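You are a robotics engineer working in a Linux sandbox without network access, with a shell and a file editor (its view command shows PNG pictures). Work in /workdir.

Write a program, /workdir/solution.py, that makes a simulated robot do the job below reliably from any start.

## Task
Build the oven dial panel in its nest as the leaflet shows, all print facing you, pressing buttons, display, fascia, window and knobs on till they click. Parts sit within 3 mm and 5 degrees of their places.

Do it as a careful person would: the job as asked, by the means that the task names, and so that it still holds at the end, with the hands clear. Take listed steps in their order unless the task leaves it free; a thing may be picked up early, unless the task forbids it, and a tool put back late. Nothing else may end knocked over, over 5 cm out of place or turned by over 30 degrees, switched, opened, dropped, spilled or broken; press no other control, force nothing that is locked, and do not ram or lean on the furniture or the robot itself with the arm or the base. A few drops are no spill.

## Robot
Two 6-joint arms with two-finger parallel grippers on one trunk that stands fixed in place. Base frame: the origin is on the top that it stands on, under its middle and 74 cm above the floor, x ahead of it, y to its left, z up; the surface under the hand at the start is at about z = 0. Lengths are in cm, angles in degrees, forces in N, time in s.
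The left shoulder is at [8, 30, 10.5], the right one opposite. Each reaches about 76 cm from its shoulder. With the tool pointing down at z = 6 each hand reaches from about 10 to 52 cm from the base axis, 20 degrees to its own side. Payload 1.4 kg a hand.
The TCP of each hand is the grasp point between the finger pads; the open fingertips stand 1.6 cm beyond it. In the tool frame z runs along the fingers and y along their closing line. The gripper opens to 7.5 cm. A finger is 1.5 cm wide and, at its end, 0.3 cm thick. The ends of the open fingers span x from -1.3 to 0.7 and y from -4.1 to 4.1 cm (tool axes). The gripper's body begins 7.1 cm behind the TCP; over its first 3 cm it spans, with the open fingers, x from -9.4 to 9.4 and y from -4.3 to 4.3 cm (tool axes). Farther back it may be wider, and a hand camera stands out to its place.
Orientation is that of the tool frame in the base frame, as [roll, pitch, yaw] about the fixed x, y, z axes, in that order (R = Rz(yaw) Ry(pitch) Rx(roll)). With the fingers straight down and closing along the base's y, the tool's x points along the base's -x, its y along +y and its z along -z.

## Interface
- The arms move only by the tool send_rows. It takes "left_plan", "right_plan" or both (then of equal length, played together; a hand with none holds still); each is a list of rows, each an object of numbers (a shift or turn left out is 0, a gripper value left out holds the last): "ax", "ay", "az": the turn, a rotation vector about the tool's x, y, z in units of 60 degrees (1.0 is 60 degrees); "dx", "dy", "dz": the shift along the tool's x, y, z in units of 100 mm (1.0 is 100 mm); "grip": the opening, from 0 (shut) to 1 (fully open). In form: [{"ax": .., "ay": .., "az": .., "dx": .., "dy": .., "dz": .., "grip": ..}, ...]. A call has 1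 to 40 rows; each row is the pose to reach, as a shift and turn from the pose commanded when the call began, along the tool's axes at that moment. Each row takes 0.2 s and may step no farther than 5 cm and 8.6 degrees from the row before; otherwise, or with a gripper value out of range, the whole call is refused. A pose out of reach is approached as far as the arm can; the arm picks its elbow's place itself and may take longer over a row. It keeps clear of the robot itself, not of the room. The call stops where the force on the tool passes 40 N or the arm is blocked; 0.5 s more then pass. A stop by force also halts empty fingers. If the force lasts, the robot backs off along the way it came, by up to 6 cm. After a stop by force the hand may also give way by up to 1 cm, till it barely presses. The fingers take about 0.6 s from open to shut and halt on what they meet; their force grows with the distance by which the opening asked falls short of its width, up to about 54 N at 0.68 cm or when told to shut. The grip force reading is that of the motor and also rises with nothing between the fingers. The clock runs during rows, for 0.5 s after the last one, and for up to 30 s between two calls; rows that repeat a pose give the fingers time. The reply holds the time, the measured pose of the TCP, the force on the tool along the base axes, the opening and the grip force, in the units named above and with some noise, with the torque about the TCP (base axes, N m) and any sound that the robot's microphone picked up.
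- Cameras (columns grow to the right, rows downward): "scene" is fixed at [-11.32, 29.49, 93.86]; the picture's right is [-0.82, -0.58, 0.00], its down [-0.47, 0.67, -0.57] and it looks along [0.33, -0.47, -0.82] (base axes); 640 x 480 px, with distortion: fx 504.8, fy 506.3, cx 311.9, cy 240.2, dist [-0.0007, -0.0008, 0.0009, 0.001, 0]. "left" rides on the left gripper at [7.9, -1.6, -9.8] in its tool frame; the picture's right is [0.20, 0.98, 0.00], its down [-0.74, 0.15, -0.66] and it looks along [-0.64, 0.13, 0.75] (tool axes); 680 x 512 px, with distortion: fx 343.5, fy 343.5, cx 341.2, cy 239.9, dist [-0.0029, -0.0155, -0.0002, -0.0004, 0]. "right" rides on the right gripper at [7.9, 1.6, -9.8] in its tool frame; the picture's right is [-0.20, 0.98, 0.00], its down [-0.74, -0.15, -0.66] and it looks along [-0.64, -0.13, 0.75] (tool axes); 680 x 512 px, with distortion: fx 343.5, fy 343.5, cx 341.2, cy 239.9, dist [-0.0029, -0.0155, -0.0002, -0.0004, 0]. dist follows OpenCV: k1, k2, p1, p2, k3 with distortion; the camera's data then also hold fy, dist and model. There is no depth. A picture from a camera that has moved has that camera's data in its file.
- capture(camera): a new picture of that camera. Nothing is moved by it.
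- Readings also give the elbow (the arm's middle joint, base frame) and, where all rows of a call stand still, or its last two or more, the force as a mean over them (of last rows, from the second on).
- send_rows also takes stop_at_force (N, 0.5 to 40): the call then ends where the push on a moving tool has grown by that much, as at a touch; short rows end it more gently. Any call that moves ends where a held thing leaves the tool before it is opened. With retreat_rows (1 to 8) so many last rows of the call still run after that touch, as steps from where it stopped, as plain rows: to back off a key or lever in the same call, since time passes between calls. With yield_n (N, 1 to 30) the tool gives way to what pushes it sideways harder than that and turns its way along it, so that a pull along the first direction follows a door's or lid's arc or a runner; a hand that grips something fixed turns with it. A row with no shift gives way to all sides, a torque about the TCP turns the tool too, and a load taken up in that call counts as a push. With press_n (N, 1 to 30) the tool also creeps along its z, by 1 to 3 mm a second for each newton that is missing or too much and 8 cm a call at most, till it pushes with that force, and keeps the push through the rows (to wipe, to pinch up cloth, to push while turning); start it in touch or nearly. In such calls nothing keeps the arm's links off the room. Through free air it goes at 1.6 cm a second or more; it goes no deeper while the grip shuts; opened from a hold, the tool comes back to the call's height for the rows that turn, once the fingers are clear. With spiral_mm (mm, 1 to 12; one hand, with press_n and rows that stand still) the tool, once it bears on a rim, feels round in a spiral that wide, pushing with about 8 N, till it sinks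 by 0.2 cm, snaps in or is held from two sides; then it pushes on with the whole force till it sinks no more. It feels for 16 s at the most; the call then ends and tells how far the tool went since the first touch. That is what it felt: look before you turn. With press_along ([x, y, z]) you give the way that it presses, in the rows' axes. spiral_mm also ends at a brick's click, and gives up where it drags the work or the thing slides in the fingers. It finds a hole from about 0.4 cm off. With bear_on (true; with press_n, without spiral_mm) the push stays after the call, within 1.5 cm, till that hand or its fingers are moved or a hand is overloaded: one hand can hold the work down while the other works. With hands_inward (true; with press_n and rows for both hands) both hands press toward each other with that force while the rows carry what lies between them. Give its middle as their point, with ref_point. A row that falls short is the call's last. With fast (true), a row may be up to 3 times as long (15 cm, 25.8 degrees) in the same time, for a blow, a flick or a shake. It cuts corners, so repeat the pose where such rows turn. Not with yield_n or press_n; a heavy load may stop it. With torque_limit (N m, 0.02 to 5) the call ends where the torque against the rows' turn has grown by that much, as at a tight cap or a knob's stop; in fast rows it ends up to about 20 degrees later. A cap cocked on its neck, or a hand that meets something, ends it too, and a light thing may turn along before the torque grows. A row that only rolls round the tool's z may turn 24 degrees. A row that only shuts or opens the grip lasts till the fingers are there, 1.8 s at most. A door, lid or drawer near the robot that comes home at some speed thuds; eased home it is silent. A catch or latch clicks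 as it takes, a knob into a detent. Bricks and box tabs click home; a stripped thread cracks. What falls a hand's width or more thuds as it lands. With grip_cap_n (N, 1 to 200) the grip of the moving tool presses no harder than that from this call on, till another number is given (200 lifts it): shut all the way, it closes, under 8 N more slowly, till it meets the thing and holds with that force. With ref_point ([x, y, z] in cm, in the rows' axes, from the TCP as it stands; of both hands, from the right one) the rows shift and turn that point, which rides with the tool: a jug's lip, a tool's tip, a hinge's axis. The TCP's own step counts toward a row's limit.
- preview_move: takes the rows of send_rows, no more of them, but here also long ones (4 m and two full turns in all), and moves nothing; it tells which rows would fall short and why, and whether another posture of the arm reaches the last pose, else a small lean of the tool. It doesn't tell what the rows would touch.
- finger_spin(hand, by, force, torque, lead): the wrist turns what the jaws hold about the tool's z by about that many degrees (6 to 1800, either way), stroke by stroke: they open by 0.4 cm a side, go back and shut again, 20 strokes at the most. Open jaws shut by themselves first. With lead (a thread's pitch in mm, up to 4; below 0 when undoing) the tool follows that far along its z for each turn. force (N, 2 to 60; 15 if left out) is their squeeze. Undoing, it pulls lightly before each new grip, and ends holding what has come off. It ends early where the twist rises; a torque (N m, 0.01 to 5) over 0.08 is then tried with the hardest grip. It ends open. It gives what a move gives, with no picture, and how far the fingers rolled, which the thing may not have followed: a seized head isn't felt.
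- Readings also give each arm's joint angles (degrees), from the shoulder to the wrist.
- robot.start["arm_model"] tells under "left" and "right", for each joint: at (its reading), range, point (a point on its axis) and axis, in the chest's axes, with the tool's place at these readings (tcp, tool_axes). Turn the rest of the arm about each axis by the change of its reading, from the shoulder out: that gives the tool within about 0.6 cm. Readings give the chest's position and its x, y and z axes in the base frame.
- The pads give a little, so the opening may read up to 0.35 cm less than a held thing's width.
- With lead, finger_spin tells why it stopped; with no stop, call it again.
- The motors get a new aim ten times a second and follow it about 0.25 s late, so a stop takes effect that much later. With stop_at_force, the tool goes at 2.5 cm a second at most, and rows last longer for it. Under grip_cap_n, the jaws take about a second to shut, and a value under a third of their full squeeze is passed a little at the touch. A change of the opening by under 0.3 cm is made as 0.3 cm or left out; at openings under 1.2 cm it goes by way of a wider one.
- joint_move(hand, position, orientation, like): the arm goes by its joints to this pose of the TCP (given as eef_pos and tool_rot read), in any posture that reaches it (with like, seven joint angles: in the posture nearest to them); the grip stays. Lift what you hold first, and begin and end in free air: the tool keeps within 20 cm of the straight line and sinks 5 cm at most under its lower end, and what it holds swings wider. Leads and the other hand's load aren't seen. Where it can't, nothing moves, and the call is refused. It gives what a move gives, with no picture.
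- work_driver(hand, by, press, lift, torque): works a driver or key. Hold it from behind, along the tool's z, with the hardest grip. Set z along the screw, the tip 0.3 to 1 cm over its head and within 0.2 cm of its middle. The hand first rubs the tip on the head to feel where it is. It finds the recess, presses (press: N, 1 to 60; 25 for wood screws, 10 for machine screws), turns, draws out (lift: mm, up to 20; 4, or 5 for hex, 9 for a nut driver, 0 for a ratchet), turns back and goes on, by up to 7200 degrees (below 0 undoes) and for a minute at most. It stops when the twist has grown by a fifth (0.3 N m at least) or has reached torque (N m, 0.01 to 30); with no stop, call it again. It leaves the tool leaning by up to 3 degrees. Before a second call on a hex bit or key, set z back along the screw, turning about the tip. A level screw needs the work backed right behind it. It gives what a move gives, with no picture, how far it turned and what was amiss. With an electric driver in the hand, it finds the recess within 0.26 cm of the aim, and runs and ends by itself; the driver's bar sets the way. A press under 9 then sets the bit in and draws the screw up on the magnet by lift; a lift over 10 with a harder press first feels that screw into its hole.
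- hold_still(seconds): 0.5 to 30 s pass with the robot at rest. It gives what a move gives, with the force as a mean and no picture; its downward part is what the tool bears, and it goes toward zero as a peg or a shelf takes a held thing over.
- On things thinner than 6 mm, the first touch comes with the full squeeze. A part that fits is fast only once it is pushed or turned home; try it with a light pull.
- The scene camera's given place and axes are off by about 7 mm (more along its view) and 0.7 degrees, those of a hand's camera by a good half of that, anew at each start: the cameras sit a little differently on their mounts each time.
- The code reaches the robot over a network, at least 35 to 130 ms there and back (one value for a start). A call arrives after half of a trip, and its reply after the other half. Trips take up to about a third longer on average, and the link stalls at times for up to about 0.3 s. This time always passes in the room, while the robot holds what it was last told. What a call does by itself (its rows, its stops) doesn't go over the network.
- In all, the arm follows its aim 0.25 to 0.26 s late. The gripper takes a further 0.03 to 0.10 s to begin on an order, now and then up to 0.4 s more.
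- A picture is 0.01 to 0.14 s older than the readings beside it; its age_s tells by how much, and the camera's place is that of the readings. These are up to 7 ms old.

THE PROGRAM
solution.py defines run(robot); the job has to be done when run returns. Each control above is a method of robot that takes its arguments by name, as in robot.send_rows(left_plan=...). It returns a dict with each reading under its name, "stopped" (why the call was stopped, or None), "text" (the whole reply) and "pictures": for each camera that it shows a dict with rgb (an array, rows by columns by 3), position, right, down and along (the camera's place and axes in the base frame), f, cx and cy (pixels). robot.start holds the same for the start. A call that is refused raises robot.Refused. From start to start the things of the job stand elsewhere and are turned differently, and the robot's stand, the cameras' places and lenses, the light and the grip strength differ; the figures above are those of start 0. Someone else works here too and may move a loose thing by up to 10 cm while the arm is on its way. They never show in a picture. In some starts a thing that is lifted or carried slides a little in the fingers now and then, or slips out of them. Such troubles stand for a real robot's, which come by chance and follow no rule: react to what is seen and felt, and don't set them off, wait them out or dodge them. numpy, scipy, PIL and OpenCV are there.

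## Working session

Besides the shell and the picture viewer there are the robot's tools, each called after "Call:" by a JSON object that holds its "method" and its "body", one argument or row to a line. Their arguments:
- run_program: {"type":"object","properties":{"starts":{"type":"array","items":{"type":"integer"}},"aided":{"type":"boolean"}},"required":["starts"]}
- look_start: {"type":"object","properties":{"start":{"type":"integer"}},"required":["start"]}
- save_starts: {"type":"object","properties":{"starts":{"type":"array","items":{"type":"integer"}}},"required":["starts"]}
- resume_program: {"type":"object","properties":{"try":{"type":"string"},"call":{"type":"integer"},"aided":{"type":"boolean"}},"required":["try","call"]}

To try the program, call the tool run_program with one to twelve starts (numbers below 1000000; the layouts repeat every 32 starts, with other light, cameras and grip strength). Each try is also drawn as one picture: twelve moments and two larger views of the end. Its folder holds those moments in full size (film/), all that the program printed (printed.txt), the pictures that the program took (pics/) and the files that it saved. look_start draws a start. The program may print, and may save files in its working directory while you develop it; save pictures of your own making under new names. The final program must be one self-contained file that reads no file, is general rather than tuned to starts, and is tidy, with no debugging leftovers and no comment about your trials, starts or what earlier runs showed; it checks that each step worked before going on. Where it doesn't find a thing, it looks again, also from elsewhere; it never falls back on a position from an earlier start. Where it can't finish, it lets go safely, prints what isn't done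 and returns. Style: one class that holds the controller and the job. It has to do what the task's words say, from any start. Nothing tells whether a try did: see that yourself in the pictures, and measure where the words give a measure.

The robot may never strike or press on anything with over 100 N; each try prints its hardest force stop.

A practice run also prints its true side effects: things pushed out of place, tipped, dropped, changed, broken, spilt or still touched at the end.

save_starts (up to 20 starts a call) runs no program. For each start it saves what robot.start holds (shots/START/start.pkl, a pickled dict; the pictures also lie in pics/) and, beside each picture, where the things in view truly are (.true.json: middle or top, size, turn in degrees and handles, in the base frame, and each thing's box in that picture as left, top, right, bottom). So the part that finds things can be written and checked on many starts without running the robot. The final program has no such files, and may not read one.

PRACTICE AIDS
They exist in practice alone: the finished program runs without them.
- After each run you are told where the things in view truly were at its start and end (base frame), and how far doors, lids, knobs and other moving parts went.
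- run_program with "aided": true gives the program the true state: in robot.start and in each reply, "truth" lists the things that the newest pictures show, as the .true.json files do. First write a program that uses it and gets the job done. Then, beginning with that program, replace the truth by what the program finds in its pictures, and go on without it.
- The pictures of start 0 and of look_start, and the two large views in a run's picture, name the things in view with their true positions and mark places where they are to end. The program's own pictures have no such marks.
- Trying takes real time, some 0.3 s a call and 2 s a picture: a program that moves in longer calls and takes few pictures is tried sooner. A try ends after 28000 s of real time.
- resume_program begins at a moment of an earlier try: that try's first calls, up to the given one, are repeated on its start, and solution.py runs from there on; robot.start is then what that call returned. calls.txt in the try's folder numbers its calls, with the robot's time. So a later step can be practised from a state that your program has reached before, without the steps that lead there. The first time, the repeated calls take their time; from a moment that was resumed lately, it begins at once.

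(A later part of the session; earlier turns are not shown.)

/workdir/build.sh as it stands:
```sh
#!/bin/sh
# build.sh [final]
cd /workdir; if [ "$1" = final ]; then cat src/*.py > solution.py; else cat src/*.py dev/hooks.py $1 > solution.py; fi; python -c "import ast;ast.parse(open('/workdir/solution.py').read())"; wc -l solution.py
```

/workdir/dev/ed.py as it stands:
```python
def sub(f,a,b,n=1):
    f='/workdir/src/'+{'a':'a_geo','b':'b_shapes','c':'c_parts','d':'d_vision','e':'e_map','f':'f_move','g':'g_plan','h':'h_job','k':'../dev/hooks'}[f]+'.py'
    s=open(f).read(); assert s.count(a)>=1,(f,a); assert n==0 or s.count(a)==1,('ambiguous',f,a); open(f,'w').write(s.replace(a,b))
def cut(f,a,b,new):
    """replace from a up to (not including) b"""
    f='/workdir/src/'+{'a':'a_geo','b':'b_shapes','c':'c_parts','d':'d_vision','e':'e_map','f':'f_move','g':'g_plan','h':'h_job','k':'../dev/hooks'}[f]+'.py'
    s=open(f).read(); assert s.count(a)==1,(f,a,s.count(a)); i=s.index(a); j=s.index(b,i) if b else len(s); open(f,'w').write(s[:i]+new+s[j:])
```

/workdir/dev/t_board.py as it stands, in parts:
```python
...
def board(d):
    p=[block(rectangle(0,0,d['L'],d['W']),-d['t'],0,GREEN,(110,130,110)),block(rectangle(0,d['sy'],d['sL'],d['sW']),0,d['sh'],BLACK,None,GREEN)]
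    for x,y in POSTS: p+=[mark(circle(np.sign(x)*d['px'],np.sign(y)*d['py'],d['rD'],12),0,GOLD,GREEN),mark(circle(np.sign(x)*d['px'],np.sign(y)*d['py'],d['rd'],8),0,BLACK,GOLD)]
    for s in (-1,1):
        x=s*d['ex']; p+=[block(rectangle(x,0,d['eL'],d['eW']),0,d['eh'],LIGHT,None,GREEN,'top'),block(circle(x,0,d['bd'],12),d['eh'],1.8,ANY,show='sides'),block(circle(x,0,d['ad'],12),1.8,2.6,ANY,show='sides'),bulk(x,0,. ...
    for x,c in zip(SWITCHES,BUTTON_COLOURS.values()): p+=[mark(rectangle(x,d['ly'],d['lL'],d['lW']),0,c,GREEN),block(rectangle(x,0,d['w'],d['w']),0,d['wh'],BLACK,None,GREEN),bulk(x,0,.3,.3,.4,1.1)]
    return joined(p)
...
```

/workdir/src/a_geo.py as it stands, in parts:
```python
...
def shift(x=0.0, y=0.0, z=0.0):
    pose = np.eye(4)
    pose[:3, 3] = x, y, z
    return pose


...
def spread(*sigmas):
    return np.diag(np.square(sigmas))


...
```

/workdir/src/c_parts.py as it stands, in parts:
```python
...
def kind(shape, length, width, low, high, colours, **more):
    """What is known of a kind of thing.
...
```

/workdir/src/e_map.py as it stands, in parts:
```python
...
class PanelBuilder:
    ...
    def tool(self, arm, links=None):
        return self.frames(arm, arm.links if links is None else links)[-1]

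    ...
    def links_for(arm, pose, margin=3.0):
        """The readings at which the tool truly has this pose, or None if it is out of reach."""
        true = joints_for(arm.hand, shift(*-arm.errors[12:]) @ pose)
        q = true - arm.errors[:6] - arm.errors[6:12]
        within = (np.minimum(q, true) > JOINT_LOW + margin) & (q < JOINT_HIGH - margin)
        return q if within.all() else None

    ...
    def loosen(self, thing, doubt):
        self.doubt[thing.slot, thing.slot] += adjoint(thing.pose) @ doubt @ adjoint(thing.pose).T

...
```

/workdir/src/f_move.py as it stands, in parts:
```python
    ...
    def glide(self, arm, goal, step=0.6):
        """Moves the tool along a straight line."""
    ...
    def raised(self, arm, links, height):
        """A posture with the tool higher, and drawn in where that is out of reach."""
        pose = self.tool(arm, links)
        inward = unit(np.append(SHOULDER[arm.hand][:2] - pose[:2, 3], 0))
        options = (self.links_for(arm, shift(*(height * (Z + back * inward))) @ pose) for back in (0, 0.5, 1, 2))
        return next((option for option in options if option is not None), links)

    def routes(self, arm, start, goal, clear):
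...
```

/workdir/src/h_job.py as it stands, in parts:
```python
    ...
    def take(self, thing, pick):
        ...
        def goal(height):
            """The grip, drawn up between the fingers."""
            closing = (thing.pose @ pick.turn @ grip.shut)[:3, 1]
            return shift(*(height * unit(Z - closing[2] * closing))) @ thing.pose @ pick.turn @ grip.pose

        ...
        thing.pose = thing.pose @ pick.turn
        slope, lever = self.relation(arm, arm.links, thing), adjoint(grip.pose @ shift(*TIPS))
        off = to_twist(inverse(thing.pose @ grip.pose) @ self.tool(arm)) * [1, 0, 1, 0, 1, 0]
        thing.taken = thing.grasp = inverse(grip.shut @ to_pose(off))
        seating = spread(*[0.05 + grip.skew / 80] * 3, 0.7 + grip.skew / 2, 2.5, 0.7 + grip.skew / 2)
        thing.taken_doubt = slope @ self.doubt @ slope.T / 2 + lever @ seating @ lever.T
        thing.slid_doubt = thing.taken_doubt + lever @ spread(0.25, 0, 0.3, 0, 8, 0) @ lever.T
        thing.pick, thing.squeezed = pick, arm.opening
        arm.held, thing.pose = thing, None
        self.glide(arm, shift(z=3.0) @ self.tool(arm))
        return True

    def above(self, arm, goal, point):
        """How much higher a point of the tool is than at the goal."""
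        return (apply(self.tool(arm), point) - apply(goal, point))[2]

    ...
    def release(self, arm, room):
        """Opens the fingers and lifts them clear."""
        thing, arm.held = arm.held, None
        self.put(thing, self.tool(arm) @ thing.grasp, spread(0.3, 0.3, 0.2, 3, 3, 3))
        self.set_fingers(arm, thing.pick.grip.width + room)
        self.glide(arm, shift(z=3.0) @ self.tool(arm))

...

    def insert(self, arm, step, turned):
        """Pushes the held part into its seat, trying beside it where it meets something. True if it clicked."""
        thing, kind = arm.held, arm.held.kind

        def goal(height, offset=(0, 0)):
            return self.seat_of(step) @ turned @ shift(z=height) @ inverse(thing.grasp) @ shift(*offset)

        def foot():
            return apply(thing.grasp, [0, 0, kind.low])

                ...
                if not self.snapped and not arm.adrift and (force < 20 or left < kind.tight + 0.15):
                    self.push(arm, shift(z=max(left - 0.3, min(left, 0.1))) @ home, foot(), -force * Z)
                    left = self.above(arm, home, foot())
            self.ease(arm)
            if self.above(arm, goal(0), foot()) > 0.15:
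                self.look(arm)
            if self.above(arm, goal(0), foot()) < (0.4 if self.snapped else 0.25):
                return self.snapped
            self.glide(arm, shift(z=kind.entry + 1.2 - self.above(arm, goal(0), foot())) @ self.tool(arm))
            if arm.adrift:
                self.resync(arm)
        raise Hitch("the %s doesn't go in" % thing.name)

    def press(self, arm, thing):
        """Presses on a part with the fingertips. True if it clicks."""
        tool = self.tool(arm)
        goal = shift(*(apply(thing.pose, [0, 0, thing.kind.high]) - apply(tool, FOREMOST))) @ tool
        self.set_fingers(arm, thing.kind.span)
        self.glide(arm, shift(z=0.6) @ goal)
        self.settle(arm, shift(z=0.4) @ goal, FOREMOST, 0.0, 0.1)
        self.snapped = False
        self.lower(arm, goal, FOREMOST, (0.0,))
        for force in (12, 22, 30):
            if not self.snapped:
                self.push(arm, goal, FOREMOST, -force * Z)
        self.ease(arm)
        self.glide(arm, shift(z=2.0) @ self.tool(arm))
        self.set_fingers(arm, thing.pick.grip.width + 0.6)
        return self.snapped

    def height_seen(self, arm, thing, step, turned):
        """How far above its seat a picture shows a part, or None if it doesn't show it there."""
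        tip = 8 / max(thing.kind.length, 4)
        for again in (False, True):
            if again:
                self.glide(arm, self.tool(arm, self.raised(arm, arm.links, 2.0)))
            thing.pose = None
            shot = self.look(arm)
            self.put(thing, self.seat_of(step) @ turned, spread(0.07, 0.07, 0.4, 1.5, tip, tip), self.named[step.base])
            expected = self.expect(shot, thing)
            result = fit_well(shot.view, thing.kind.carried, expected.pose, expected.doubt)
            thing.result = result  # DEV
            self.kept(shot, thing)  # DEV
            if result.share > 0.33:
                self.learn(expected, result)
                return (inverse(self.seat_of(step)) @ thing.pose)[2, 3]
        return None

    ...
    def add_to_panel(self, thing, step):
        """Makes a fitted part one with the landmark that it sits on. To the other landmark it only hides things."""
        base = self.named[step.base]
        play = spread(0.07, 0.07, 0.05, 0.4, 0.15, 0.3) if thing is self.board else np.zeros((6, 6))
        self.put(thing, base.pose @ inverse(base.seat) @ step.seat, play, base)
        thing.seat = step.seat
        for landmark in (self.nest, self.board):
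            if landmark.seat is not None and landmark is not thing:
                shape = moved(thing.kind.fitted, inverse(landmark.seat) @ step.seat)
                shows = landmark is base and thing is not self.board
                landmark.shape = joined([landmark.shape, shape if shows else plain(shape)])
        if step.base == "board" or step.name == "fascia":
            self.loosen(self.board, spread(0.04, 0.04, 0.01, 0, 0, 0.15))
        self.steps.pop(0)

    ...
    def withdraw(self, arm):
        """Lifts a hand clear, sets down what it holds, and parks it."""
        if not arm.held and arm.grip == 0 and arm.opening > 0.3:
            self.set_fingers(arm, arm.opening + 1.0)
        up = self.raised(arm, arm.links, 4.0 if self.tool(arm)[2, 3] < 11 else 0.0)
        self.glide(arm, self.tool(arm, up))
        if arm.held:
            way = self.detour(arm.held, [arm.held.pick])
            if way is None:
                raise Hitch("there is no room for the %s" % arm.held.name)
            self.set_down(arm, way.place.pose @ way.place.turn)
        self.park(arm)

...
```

View /workdir/runs/019_start34/film.png

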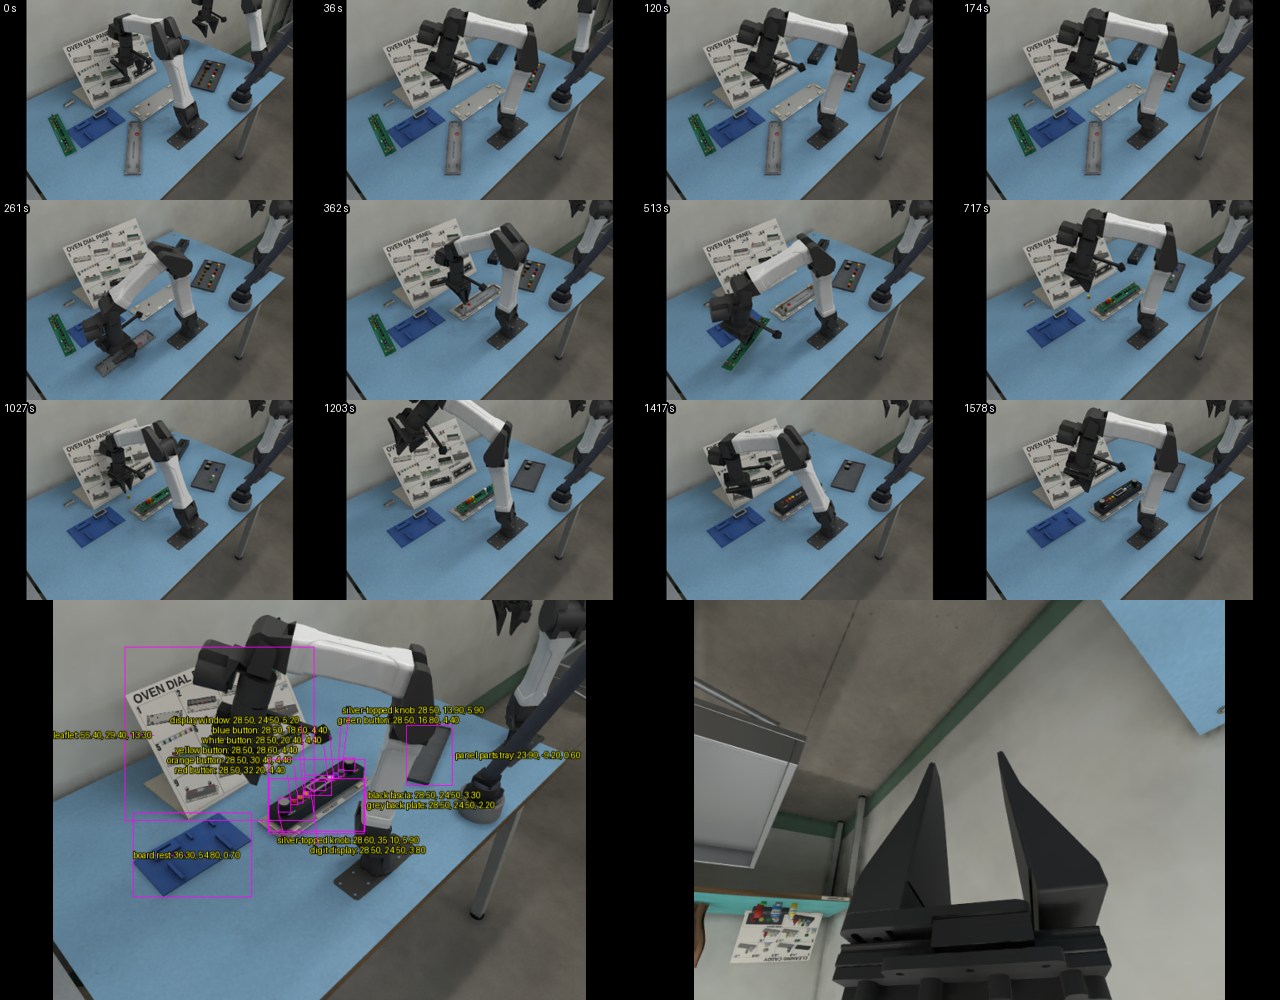

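```bash
cd /workdir && sed -n 255,280p runs/019_start33/log.txt | cut -c1-200; echo ----; sed -n 279,286p runs/019_start34/log.txt | cut -c1-200; echo ---; awk '/seat white/,/SEATED/' runs/019_start39/log.txt | cut -c1-180;  awk '/seat display/,/SEATED/' runs/019_start39/log.txt | cut -c1-180
```

```text
    SEATED orange [-0.01 -0.02 -0.02  0.04  0.18  0.08]
STEP yellow [-4.1   0.    4.48] call 268 clock 509.1 real 786 cpu 74
  take yellow [ 28.18 -19.72   2.2 ] right tilt 0 w 1.4 cost 0.0 q [ 26.   4. 122.  49.   2.   0.] call 268
      #63 accept yellow s0.89 n39 [ 28.31 -19.6    2.2 ] yaw -0.0 lean 0.0
      #64 yellow s0.87 n38 True moved [-0.01 -0.    0.01  0.01  0.03 -0.  ]
    settle 0 calls [-0.05 -0.03  0.17] [0.02 0.1  0.19]
    settle 0 calls [-0.05  0.04  0.03] [ 0.12 -0.09 -0.11]
    taken: w 1.26 off [ 0.01  0.   -0.02  0.    0.1   0.  ]
  set down at [34.57  0.41  1.8 ] 60
      #65 held yellow s0.95 n13 | s0.95 n12 vs taken [ 0.03 -0.01  0.02 -0.   -1.31  0.  ] w 1.26
      #65 nest s0.77 n334 True moved [ 0.03 -0.41  0.27 -0.62 -0.22 -0.02]
      #65 board s0.72 n375 True moved [ 0.02 -0.    0.06  0.56 -0.03  0.2 ]
      stage 0.40 [ 0.03 -0.02  0.28] F [-1.0, 0.0, 0.4]
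      stage -0.10 [ 0.03 -0.03 -0.17] F [2.8, 4.4, 0.9]
    lower: left -0.17 [ 0.03 -0.03 -0.17] [ 0.04  0.02 -0.07] F [2.8, 4.4, 0.9]
    eased [28.18  6.03 -3.71] F [0.3, 0.4, 0.1]
      #66 nest s0.78 n332 True moved [ 0.01 -0.12  0.04 -0.17 -0.12  0.07]
      #66 board s0.71 n361 True moved [ 0.03 -0.01  0.05  0.51 -0.03  0.06]
      #66 accept yellow s0.92 n40 [34.47  0.12  1.85] yaw 59.9 lean 2.6
STEP yellow [-4.1   0.    4.48] call 286 clock 547.5 real 835 cpu 75
  take yellow [34.47  0.12  1.85] left tilt 0 w 1.4 cost 0.0 q [-48.  45.  65.  70.   3.   0.] call 286
      #67 nest s0.86 n8 None moved [ 0.06 -0.09 -0.07 -0.17 -0.03 -0.01]
      last seek s0.03 n1
HITCH the yellow isn't where it was call 291 shot 68 in build>advance>take>examine
SURVEY call 291 shot 68
  leaflet 58.0,25.0,-90 c159 s0; tray 27.2,-9.1,111 c69 s85; rest 39.4,59.2,-86 c75 s86; fascia 47.7,-13.0,85 c56 s82; window 43.5,55.0,94 c73 s98; display 45.2,69.7,100 c83 s73; knob 33.1,-17.8,0 c58
----
      #84 nest s0.75 n84 True moved [ 0.09 -0.37  0.01 -0.55 -0.13 -0.07]
      #84 accept yellow s0.82 n36 [ 25.3  -19.57   2.25] yaw -0.3 lean 0.0
      #85 nest s0.79 n40 True moved [-0.01 -0.01  0.02 -0.01  0.03  0.01]
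      #85 yellow s0.77 n34 True moved [-0.01  0.    0.02 -0.07 -0.01 -0.01]
    settle 0 calls [-0.03  0.01 -0.39] [0.44 0.08 0.2 ]
    settle 4 calls [0.02 0.02 0.08] [0.62 0.15 1.11]
HITCH a straight move is out of reach call 350 shot 86 in build>advance>take>glide
SURVEY call 350 shot 86
---
  seat white q [ 65.  41.  64.  77.   2. 114.] call 358
      #78 held white s0.61 n7 | s0.64 n7 vs taken [ 0.05  0.01  0.03  0.02 -1.84  0.  ] w 1.26
      #78 nest s0.81 n353 True moved [-0.13  0.11  0.43 -0.9   0.49 -0.13]
      #78 board s0.72 n518 True moved [ 0.01 -0.1  -0.06  0.15  0.   -0.07]
      #79 held white s0.58 n7 | s0.65 n7 vs taken [ 0.04  0.01  0.03  0.02 -1.77  0.  ] w 1.26
      #79 nest s0.80 n364 True moved [-0.09 -0.07  0.12 -0.86  0.15  0.08]
      #79 board s0.68 n472 True moved [-0.02 -0.06 -0.03  0.25  0.05 -0.01]
    settle 1 calls [0.01 0.   0.01] [0.02 0.26 0.2 ]
      #80 held white s0.63 n7 | s0.65 n7 vs taken [ 0.05  0.    0.03  0.02 -1.8   0.  ] w 1.26
      #80 nest s0.80 n361 True moved [-0.01  0.02 -0.05 -0.68 -0.1  -0.03]
      #80 board s0.69 n477 True moved [-0.01 -0.04 -0.05  0.24  0.03 -0.03]
    settle 0 calls [0.01 0.01 0.06] [0.08 0.23 0.21]
      stage 0.95 [-0.01 -0.05  0.68] F [1.9, 4.1, 2.1]
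      stage 0.65 [-0.   -0.03  0.66] F [-1.9, -2.3, -1.0]
      stage 0.05 [0.08 0.16 0.44] F [-0.6, -0.3, 2.9]
    lower: left 0.44 [0.08 0.16 0.44] [ 0.42 -0.2   0.07] F [-0.6, -0.3, 2.9]
    push 8 [  0.01  -0.06   0.26  -0.46  -0.25 -89.62] F [-1.5, -1.4, 11.1]
    push 15 [  0.1   -0.11   0.12  -0.38  -0.49 -89.62] F [0.7, 1.2, 18.7]
      TEXT ['heard: snap', 'stopped in row 4 (right hand): the force on the tool passed its limit at 40 N (the readings are from after the stop); the commanded pose is now the meas
    push 22 [  0.15  -0.1   -0.11  -0.23  -0.65 -89.69] F [1.3, 3.6, 5.1]
    eased [ 0.11 -0.1  -0.08] F [1.9, 1.7, 3.2]
      #81 nest s0.80 n358 True moved [ 0.02 -0.01  0.05 -0.57 -0.06 -0.02]
      #81 board s0.71 n512 True moved [ 0.01 -0.14 -0.06  0.22  0.02  0.1 ]
      #81 at seat white s0.94 n41
    height seen 0.02
    SEATED white [  0.01  -0.     0.02  -0.15  -0.29 -89.97]
  seat display q [-42.   9. 112.  60.   1. -48.] call 459
      #98 held display s0.72 n90 | s0.73 n91 vs taken [-0.01 -0.01 -0.04 -0.4   0.05  0.39] w 2.09
      #98 nest s0.91 n181 True moved [-0.   -0.09  0.07 -0.02 -0.03 -0.04]
      #98 board s0.78 n258 True moved [-0.01  0.01 -0.07 -0.05 -0.27  0.04]
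      #99 held display s0.71 n89 | s0.71 n89 vs taken [-0.01 -0.01 -0.03 -0.61  0.11  0.43] w 2.09
      #99 nest s0.88 n172 True moved [-0.01  0.03 -0.    0.16  0.01  0.11]
      #99 board s0.77 n267 True moved [ 0.   -0.   -0.08 -0.18 -0.12 -0.05]
    settle 3 calls [-0.05  0.04 -0.05] [-0.3  -0.2  -0.44]
      #100 held display s0.70 n88 | s0.70 n88 vs taken [-0.01 -0.01 -0.04 -0.38  0.09  0.36] w 2.09
      #100 nest s0.87 n168 True moved [ 0.08  0.04  0.08  0.21 -0.13  0.05]
      #100 board s0.77 n265 True moved [ 0.04 -0.01 -0.04 -0.13 -0.13 -0.02]
    settle 2 calls [-0.    0.01 -0.12] [-0.51 -0.76 -0.44]
      #101 held display s0.72 n91 | s0.73 n90 vs taken [-0.01 -0.01 -0.04 -0.36  0.09  0.31] w 2.09
      #101 nest s0.89 n172 True moved [-0.06 -0.07  0.01 -0.05  0.14 -0.04]
      #101 board s0.79 n249 True moved [-0.   -0.01 -0.06 -0.16 -0.07 -0.06]
    settle 4 calls [-0.02 -0.02  0.01] [-0.32 -0.43 -0.76]
      stage 0.85 [-0.03  0.01  0.67] F [-0.2, -0.9, 2.6]
      stage 0.50 [-0.04 -0.01  0.66] F [1.0, -1.7, 1.8]
    lower: left 0.66 [-0.04 -0.01  0.66] [-0.28 -0.23 -0.09] F [1.0, -1.7, 1.8]
    push 8 [ 0.12 -0.06  0.51  0.59 -0.95 -0.95] F [0.2, -0.6, 12.0]
    push 15 [ 0.13 -0.08  0.44  0.49 -0.95 -0.97] F [0.2, -0.4, 19.8]
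    push 22 [ 0.05 -0.21  0.24  0.09 -0.75 -0.99] F [-1.1, 0.1, 26.2]
    push 30 [ 0.01 -0.3  -0.09 -0.41 -0.44 -1.02] F [-1.0, 0.9, 29.6]
    eased [ 0.06 -0.02  0.54] F [2.9, -0.4, 2.7]
      #102 held display s0.70 n88 | s0.70 n88 vs taken [-0.02 -0.01 -0.02 -0.49 -1.66  0.23] w 2.09
      #102 nest s0.89 n170 True moved [ 0.07  0.03  0.03  0.16 -0.11 -0.02]
      #102 board s0.78 n269 True moved [ 0.03  0.04 -0.05 -0.02 -0.06  0.  ]
      #103 held display s0.72 n90 | s0.72 n90 vs taken [-0.01 -0.   -0.03 -0.17 -1.86  0.17] w 2.09
      #103 nest s0.90 n173 True moved [-0.08 -0.03  0.04  0.1   0.15 -0.  ]
      #103 board s0.76 n248 True moved [ 0.01  0.02 -0.06 -0.09 -0.16 -0.02]
    settle 1 calls [-0.02 -0.   -0.07] [0.04 0.05 0.16]
      #104 held display s0.72 n90 | s0.72 n90 vs taken [-0.01 -0.   -0.03 -0.18 -1.79  0.16] w 2.09
      #104 nest s0.89 n171 True moved [-0.03 -0.02  0.02  0.1   0.05  0.02]
      #104 board s0.79 n254 True moved [ 0.01  0.02 -0.06 -0.11 -0.09 -0.01]
    settle 0 calls [-0.02 -0.01 -0.07] [0.11 0.03 0.11]
      stage 0.85 [-0.02  0.    0.75] F [1.7, -0.7, 2.6]
      stage 0.50 [ 0.   -0.02  0.65] F [0.7, -0.8, 4.5]
    lower: left 0.65 [ 0.   -0.02  0.65] [-0.05 -0.05 -0.04] F [0.7, -0.8, 4.5]
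    push 8 [ 0.14 -0.03  0.51 -0.08 -0.33 -0.01] F [0.0, -0.3, 13.8]
    push 15 [ 0.16 -0.03  0.46 -0.18 -0.33 -0.05] F [0.9, -0.4, 20.6]
    push 22 [ 0.05 -0.19  0.25 -0.38 -0.23  0.  ] F [-0.3, 0.4, 26.7]
    push 30 [ 0.04 -0.25 -0.02 -0.68 -0.13 -0.01] F [-1.1, 0.6, 31.3]
    eased [0.07 0.02 0.59] F [0.2, 0.2, 2.6]
      #105 held display s0.71 n89 | s0.71 n89 vs taken [-0.02 -0.01 -0.01 -0.54 -2.01  0.25] w 2.09
      #105 nest s0.88 n168 True moved [ 0.04  0.01  0.02  0.11 -0.06  0.06]
      #105 board s0.78 n271 True moved [ 0.03  0.09 -0.05 -0.05 -0.1   0.01]
      #106 held display s0.73 n91 | s0.73 n91 vs taken [-0.01 -0.01 -0.03 -0.29 -2.12  0.15] w 2.09
      #106 nest s0.89 n172 True moved [-0.08 -0.07  0.02  0.01  0.19 -0.05]
      #106 board s0.79 n253 True moved [ 0.01  0.07 -0.04  0.01 -0.06 -0.01]
    settle 6 calls [0.   0.   0.05] [ 0.02 -0.05 -0.03]
      #107 held display s0.70 n87 | s0.70 n88 vs taken [-0.02 -0.01 -0.02 -0.41 -2.11  0.22] w 2.09
      #107 nest s0.87 n168 True moved [ 0.01 -0.03  0.04  0.08 -0.01 -0.02]
      #107 board s0.78 n263 True moved [ 0.03  0.06 -0.03  0.01 -0.08  0.03]
    settle 0 calls [-0.01  0.03  0.03] [0.1  0.03 0.04]
      stage 0.85 [-0.04  0.09  0.71] F [1.0, -0.4, 1.8]
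      stage 0.50 [-0.03  0.04  0.61] F [1.9, -0.8, 4.0]
    lower: left 0.61 [-0.03  0.04  0.61] [0.1  0.09 0.3 ] F [1.9, -0.8, 4.0]
    push 8 [-0.04 -0.05  0.25 -0.22 -0.3   0.01] F [1.9, -2.7, 14.1]
      TEXT ['heard: snap'] call 512
    push 15 [-0.02 -0.03 -0.09 -0.22 -0.3  -0.02] F [-1.0, 0.3, 16.7]
    eased [-0.12  0.04  0.07] F [2.7, -1.5, 3.6]
      #108 nest s0.86 n171 True moved [-0.02 -0.01  0.04  0.12  0.1  -0.09]
      #108 board s0.75 n365 True moved [ 0.02  0.09 -0.04 -0.03 -0.13  0.03]
      #108 at seat display s0.72 n128
    height seen 0.07
    SEATED display [-0.04  0.03  0.07 -1.05 -0.26 -0.48]
```

```bash
cd /workdir && awk '/seat fascia/,/SEATED/' runs/019_start33/log.txt | grep -v "stage\|nest s" | cut -c1-150; grep SEATED runs/019_start33/log.txt
```

```text
  seat fascia q [ -3.  -8. 129.  58.  -0.  91.] call 533
      #126 held fascia s0.79 n338 | s0.79 n336 vs taken [-0.12  0.   -0.02 -0.12 -0.1  -0.07] w 5.75
      #126 board s0.67 n137 True moved [ 0.03  0.03 -0.   -0.13  0.02 -0.22]
      #127 held fascia s0.81 n348 | s0.81 n347 vs taken [-0.12 -0.   -0.02  0.07 -0.12 -0.08] w 5.75
      #127 board s0.51 n63 True moved [ 0.11  0.01 -0.   -0.03 -0.16 -0.1 ]
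    settle 1 calls [-0.01 -0.02  0.04] [-0.29 -0.09  0.14]
      #128 held fascia s0.81 n346 | s0.81 n344 vs taken [-0.12  0.   -0.02 -0.01 -0.12 -0.07] w 5.75
      #128 board s0.52 n64 True moved [ 0.01  0.01  0.04 -0.04 -0.01 -0.02]
    settle 0 calls [-0.02 -0.03  0.03] [-0.28 -0.02  0.09]
    lower: left 0.58 [ 0.15 -0.01  0.58] [ 0.04 -0.4   0.09] F [-0.4, 0.2, 6.1]
    push 8 [-0.13  0.03  0.5   0.23  0.21  0.23] F [-0.9, -0.2, 12.0]
    push 15 [-0.14  0.04  0.46  0.14  0.32  0.22] F [1.1, 0.1, 20.1]
    eased [-0.02  0.08  0.6 ] F [0.2, 0.9, -0.7]
      #129 held fascia s0.77 n326 | s0.77 n326 vs taken [-0.12 -0.   -0.02  0.06  0.07 -0.07] w 5.75
      #129 board s0.57 n79 True moved [ 0.01  0.01  0.03 -0.05 -0.01 -0.04]
      #130 held fascia s0.79 n333 | s0.78 n332 vs taken [-0.12 -0.   -0.02  0.08  0.06 -0.07] w 5.75
      #130 board s0.50 n72 True moved [-0.    0.01  0.03 -0.06  0.02 -0.01]
    settle 6 calls [-0.06 -0.02 -0.02] [0.18 0.37 0.08]
      #131 held fascia s0.81 n343 | s0.81 n342 vs taken [-0.12  0.   -0.02  0.02  0.06 -0.06] w 5.75
      #131 board s0.50 n61 True moved [ 0.07 -0.    0.01 -0.01 -0.1  -0.07]
    settle 0 calls [-0.05  0.01 -0.02] [0.2 0.4 0.2]
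    lower: left 0.52 [ 0.21 -0.01  0.52] [-0.02 -0.34  0.02] F [1.4, 0.9, 8.0]
    push 8 [-0.05  0.13  0.47  0.15  0.38  0.16] F [2.8, 0.4, 11.1]
    push 15 [-0.08  0.11  0.41  0.01  0.49  0.15] F [0.4, 0.6, 18.5]
    eased [0.01 0.2  0.57] F [-0.3, 0.7, -0.7]
      #132 held fascia s0.78 n331 | s0.78 n331 vs taken [-0.11 -0.   -0.02  0.11  0.06 -0.06] w 5.75
      #132 board s0.54 n86 True moved [ 0.    0.02 -0.03 -0.15  0.04 -0.02]
      #133 held fascia s0.81 n340 | s0.81 n339 vs taken [-0.12 -0.   -0.02  0.06  0.11 -0.06] w 5.75
      #133 board s0.51 n80 True moved [ 0.01 -0.    0.02 -0.08  0.    0.02]
    settle 3 calls [-0.03 -0.02 -0.02] [0.73 0.78 0.2 ]
      #134 held fascia s0.80 n338 | s0.80 n339 vs taken [-0.11 -0.   -0.02  0.11  0.13 -0.07] w 5.75
      #134 board s0.52 n64 True moved [ 0.04  0.01  0.05 -0.05 -0.03 -0.03]
    settle 1 calls [ 0.01 -0.04 -0.  ] [0.75 0.48 0.02]
      #135 held fascia s0.79 n332 | s0.79 n331 vs taken [-0.11  0.   -0.02  0.03  0.13 -0.06] w 5.75
      #135 board s0.53 n74 True moved [ 0.03  0.01  0.02 -0.05 -0.02 -0.01]
    settle 0 calls [ 0.04 -0.04  0.01] [0.75 0.47 0.03]
    lower: left 0.48 [ 0.09 -0.17  0.48] [-0.48 -0.39  0.01] F [1.2, 0.9, 7.2]
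    push 8 [ 0.26  0.01  0.45 -0.27  0.47 -0.  ] F [0.8, -0.1, 11.8]
    push 15 [ 0.26 -0.03  0.4  -0.4   0.48  0.03] F [1.8, 0.4, 19.4]
    eased [0.34 0.   0.55] F [-0.1, 1.3, -1.0]
      #136 held fascia s0.74 n313 | s0.74 n310 vs taken [-0.12 -0.   -0.02  0.06  0.11 -0.06] w 5.75
      #136 board s0.52 n75 True moved [ 0.15  0.02 -0.02 -0.09 -0.19 -0.11]
      #137 held fascia s0.79 n334 | s0.79 n334 vs taken [-0.11  0.   -0.02  0.03  0.12 -0.06] w 5.75
      #137 board s0.56 n77 True moved [-0.03 -0.01  0.08 -0.01  0.06  0.04]
    settle 1 calls [-0.02 -0.04 -0.05] [ 0.41 -0.1  -0.04]
      #138 held fascia s0.79 n332 | s0.79 n333 vs taken [-0.12 -0.   -0.02  0.04  0.12 -0.06] w 5.75
      #138 board s0.53 n65 True moved [ 0.01  0.01  0.03 -0.05 -0.    0.  ]
    settle 2 calls [-0.01 -0.05  0.06] [ 0.34 -0.35  0.08]
      #139 held fascia s0.80 n337 | s0.80 n336 vs taken [-0.12  0.   -0.02 -0.01  0.11 -0.05] w 5.75
      #139 board s0.51 n66 True moved [ 0.04  0.01 -0.01 -0.05 -0.05 -0.03]
    settle 0 calls [-0.01 -0.03  0.07] [ 0.34 -0.31  0.14]
    lower: left 0.52 [ 0.08 -0.04  0.52] [-0.01 -0.2   0.04] F [2.4, 0.6, 7.4]
    push 8 [-0.15 -0.02  0.44  0.32  0.54  0.21] F [0.6, 0.4, 11.1]
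    push 15 [-0.16 -0.05  0.39  0.22  0.64  0.23] F [-0.1, 1.3, 17.8]
    eased [-0.05 -0.01  0.52] F [0.7, 0.9, 0.4]
      #140 held fascia s0.78 n330 | s0.78 n329 vs taken [-0.12 -0.   -0.02  0.07  0.1  -0.05] w 5.75
      #140 board s0.59 n81 True moved [ 0.06  0.01 -0.01 -0.05 -0.08 -0.06]
      #141 held fascia s0.79 n332 | s0.79 n332 vs taken [-0.11 -0.   -0.02  0.07  0.11 -0.06] w 5.75
      #141 board s0.51 n64 True moved [-0.02 -0.    0.06 -0.04  0.07  0.05]
    settle 1 calls [-0.01 -0.02 -0.03] [ 0.02  0.21 -0.23]
      #142 held fascia s0.80 n338 | s0.80 n338 vs taken [-0.11 -0.   -0.02  0.14  0.12 -0.06] w 5.75
      #142 board s0.52 n63 True moved [ 0.06 -0.01  0.01 -0.03 -0.08 -0.03]
    settle 0 calls [-0.01  0.01 -0.03] [ 0.04  0.17 -0.13]
    lower: left 0.37 [ 0.15 -0.02  0.37] [-0.08 -0.38 -0.18] F [0.7, 0.1, 3.8]
    push 8 [-0.14 -0.19 -0.03 -0.38  0.49 -0.13] F [0.0, -0.4, 8.5]
    push 15 [-0.14 -0.23 -0.08 -0.48  0.5  -0.04] F [1.2, 0.4, 16.0]
    push 22 [-0.17 -0.31 -0.24 -0.87  0.61 -0.11] F [0.7, -0.6, 21.3]
      TEXT ['heard: snap'] call 612
    push 30 [-0.21 -0.52 -0.61 -1.47  0.73  0.04] F [1.4, 0.3, 27.6]
    eased [-0.05 -0.15 -0.06] F [-0.4, -0.1, -0.3]
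      #143 board s0.36 n251 False moved [ 0.04  0.01 -0.07 -0.24  0.06 -0.15]
      #143 at seat fascia s0.73 n339
    height seen -0.02
    SEATED fascia [ 0.02  0.02 -0.02 -0.16  0.04 -0.15]
    SEATED plate [-0.03 -0.05 -0.15  0.    0.12 -0.01]
    SEATED spacer [ 0.01  0.   -0.1  -0.23 -0.24 89.97]
    SEATED spacer [ 0.01  0.   -0.15  0.04  0.   89.96]
    SEATED spacer [-0.02 -0.01 -0.11 -0.14  0.45 90.02]
    SEATED spacer [-0.    0.01  0.02  0.34  0.33 89.96]
    SEATED board [ 0.01 -0.01 -0.1  -0.52  0.03 -0.08]
    SEATED red [ 0.   -0.01 -0.05 -0.02 -0.03 90.07]
    SEATED orange [-0.01 -0.02 -0.02  0.04  0.18  0.08]
    SEATED yellow [-0.01 -0.01 -0.03 -0.09  0.19  0.05]
    SEATED white [ 0.02 -0.01 -0.04 -0.04 -0.08 90.07]
    SEATED blue [-0.01 -0.01 -0.06 -0.03 -0.06 -0.04]
    SEATED green [-0.01 -0.01 -0.01  0.04  0.19  0.03]
    SEATED display [ 0.    0.03  0.09 -0.58 -0.07 -0.05]
    SEATED fascia [ 0.02  0.02 -0.02 -0.16  0.04 -0.15]
    SEATED window [ 0.    0.02  0.05 -0.04  0.08 -0.43]
    SEATED knob [-0.02 -0.01  0.    0.02  0.16 90.  ]
    SEATED knob [   0.02    0.01   -0.01   -0.06   -0.59 -179.99]
```

```bash
cd /workdir && sed -n 275,279p runs/019_start34/log.txt | cut -c1-200; sed -n 286,300p runs/019_start34/log.txt | cut -c1-150; sed -n 281,283p runs/019_start33/log.txt | cut -c1-600; cd dev; python rv.py 019_start33 "66:raw;67:raw" 1
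```

```text
    height seen -0.02
    SEATED orange [-0.03  0.01 -0.02 -0.02  0.55  0.01]
STEP yellow [-4.1   0.    4.48] call 339 clock 667.1 real 1069 cpu 99
  take yellow [ 25.   -19.54   2.2 ] left tilt 15 w 1.4 cost 1.4 q [-59.  59.  43.  76. -14. 106.] call 339
      #84 nest s0.75 n84 True moved [ 0.09 -0.37  0.01 -0.55 -0.13 -0.07]
SURVEY call 350 shot 86
  set down at [40.57 33.48  1.8 ] 90
      #86 held yellow s0.92 n10 | s0.82 n15 vs taken [0.1  0.01 0.05 0.06 0.94 0.  ] w 1.27
      stage 0.40 [-0.01 -0.03  0.44] F [0.4, -0.1, 1.1]
      stage -0.10 [-0.03 -0.04 -0.09] F [-0.3, -0.3, 2.1]
    lower: left -0.09 [-0.03 -0.04 -0.09] [ 0.06  0.09 -0.01] F [-0.3, -0.3, 2.1]
    eased [-4.93 11.97 -3.33] F [-0.8, -0.8, 0.2]
  leaflet 53.2,29.1,-87 c139 s0; tray 24.0,-9.2,111 c76 s88; rest 36.4,54.8,-92 c74 s91; fascia 50.9,-15.5,-66 c73 s79; window 40.0,50.4,88 c60 s89; d
STEP yellow [-4.1   0.    4.48] call 471 clock 994.7 real 1497 cpu 184
  take yellow [40.59 33.54  1.8 ] left tilt 0 w 1.4 cost 0.0 q [ 5. 30. 89. 62.  0. -3.] call 471
      #133 nest s0.85 n12 None moved [-0.06 -0.1   0.04 -0.19  0.1   0.07]
      #133 accept yellow s0.92 n40 [40.48 33.28  1.8 ] yaw -0.1 lean 0.0
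      #134 nest s0.95 n13 None moved [ 0.03  0.06 -0.03  0.08 -0.03  0.04]
      #134 yellow s0.85 n37 True moved [ 0.09  0.   -0.15  0.1  -0.07 -0.01]
    settle 1 calls [-0.12  0.01 -0.14] [-0.51  0.7   0.22]
STEP yellow [-4.1   0.    4.48] call 325 clock 671.8 real 993 cpu 101
  take yellow [39.85  6.19  1.8 ] left tilt 0 w 1.4 cost 0.0 q [-35.  45.  65.  70.   1.   3.] call 325
      #81 accept yellow s0.93 n41 [39.84  6.04  1.8 ] yaw -0.0 lean 0.0
```

View /workdir/view/a.png

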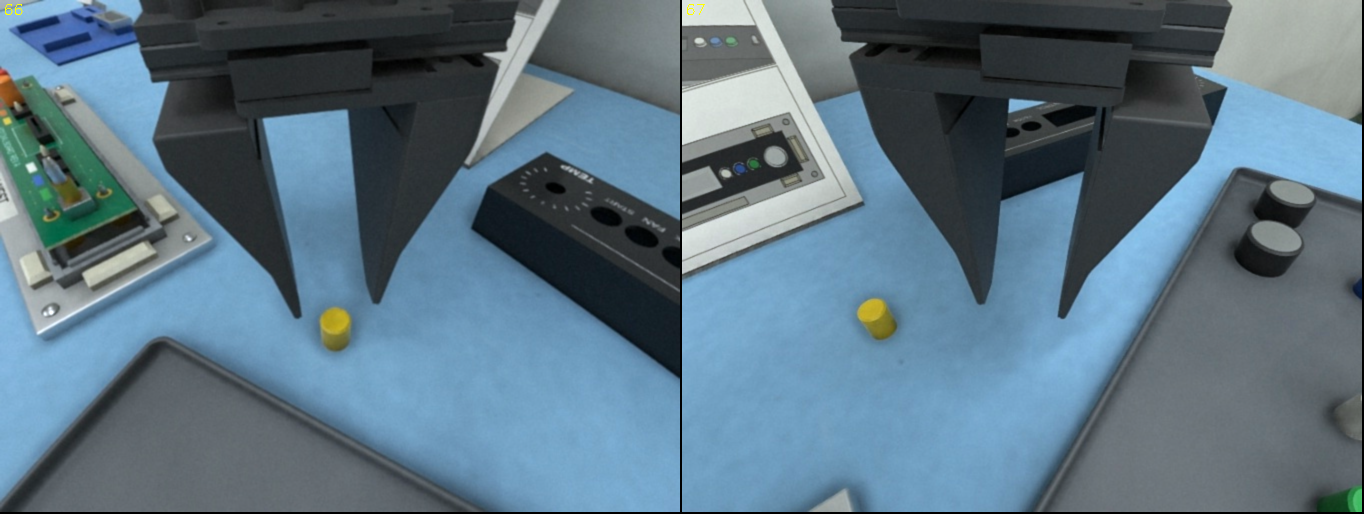

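```bash
cd /workdir/dev && export OMP_NUM_THREADS=1 OPENBLAS_NUM_THREADS=1 && python - <<'E'
from ed import *
sub('f',"options = (self.links_for(arm, shift(*(height * (Z + back * inward))) @ pose) for back in (0, 0.5, 1, 2))\n        return next((option for option in options if option is not None), links)\n",
"options = (self.links_for(arm, shift(*(height * (Z + back * inward))) @ pose, 0.0) for back in (0, 0.25, 0.5, 1, 2))\n        return next((option for option in options if option is not None), links)\n\n    def rise(self, arm, height):\n        self.glide(arm, self.tool(arm, self.raised(arm, arm.links, height)))\n")
sub('h',"        arm.held, thing.pose = thing, None\n        self.glide(arm, shift(z=3.0) @ self.tool(arm))","        arm.held, thing.pose = thing, None\n        self.rise(arm, 3.0)")
sub('h',"grip.width + room)\n        self.glide(arm, shift(z=3.0) @ self.tool(arm))","grip.width + room)\n        self.rise(arm, 3.0)")
sub('h',"            self.glide(arm, shift(z=kind.entry + 1.2 - self.above(arm, goal(0), foot())) @ self.tool(arm))\n","            self.rise(arm, kind.entry + 1.2 - self.above(arm, goal(0), foot()))\n            self.jostle_board()\n")
sub('h',"        self.glide(arm, shift(z=2.0) @ self.tool(arm))\n","        self.rise(arm, 2.0)\n")
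sub('h',"                self.glide(arm, self.tool(arm, self.raised(arm, arm.links, 2.0)))\n","                self.rise(arm, 2.0)\n")
sub('h',"        up = self.raised(arm, arm.links, 4.0 if self.tool(arm)[2, 3] < 11 else 0.0)\n        self.glide(arm, self.tool(arm, up))\n","        if self.tool(arm)[2, 3] < 11:\n            self.rise(arm, 4.0)\n")
sub('h',"        if step.base == \"board\" or step.name == \"fascia\":\n            self.loosen(self.board, spread(0.04, 0.04, 0.01, 0, 0, 0.15))\n","        self.jostle_board()\n")
sub('h',"    def insert(self, arm, step, turned):",'''    def jostle_board(self):
        """A push may shift the board a little on its posts."""
        if self.board.seat is not None:
            self.loosen(self.board, spread(0.04, 0.04, 0.01, 0, 0, 0.15))

    def insert(self, arm, step, turned):''')
E
cd .. && ./build.sh && cd dev && timeout 500 python mock.py 0 34 2>&1 | tail -5
```

```text
1775 solution.py
0 calls 438 t 6 [] relays ['board', 'display', 'window'] max cost 1.4
34 calls 468 t 10 [] relays ['plate', 'board', 'display', 'fascia'] max cost 1.4
```

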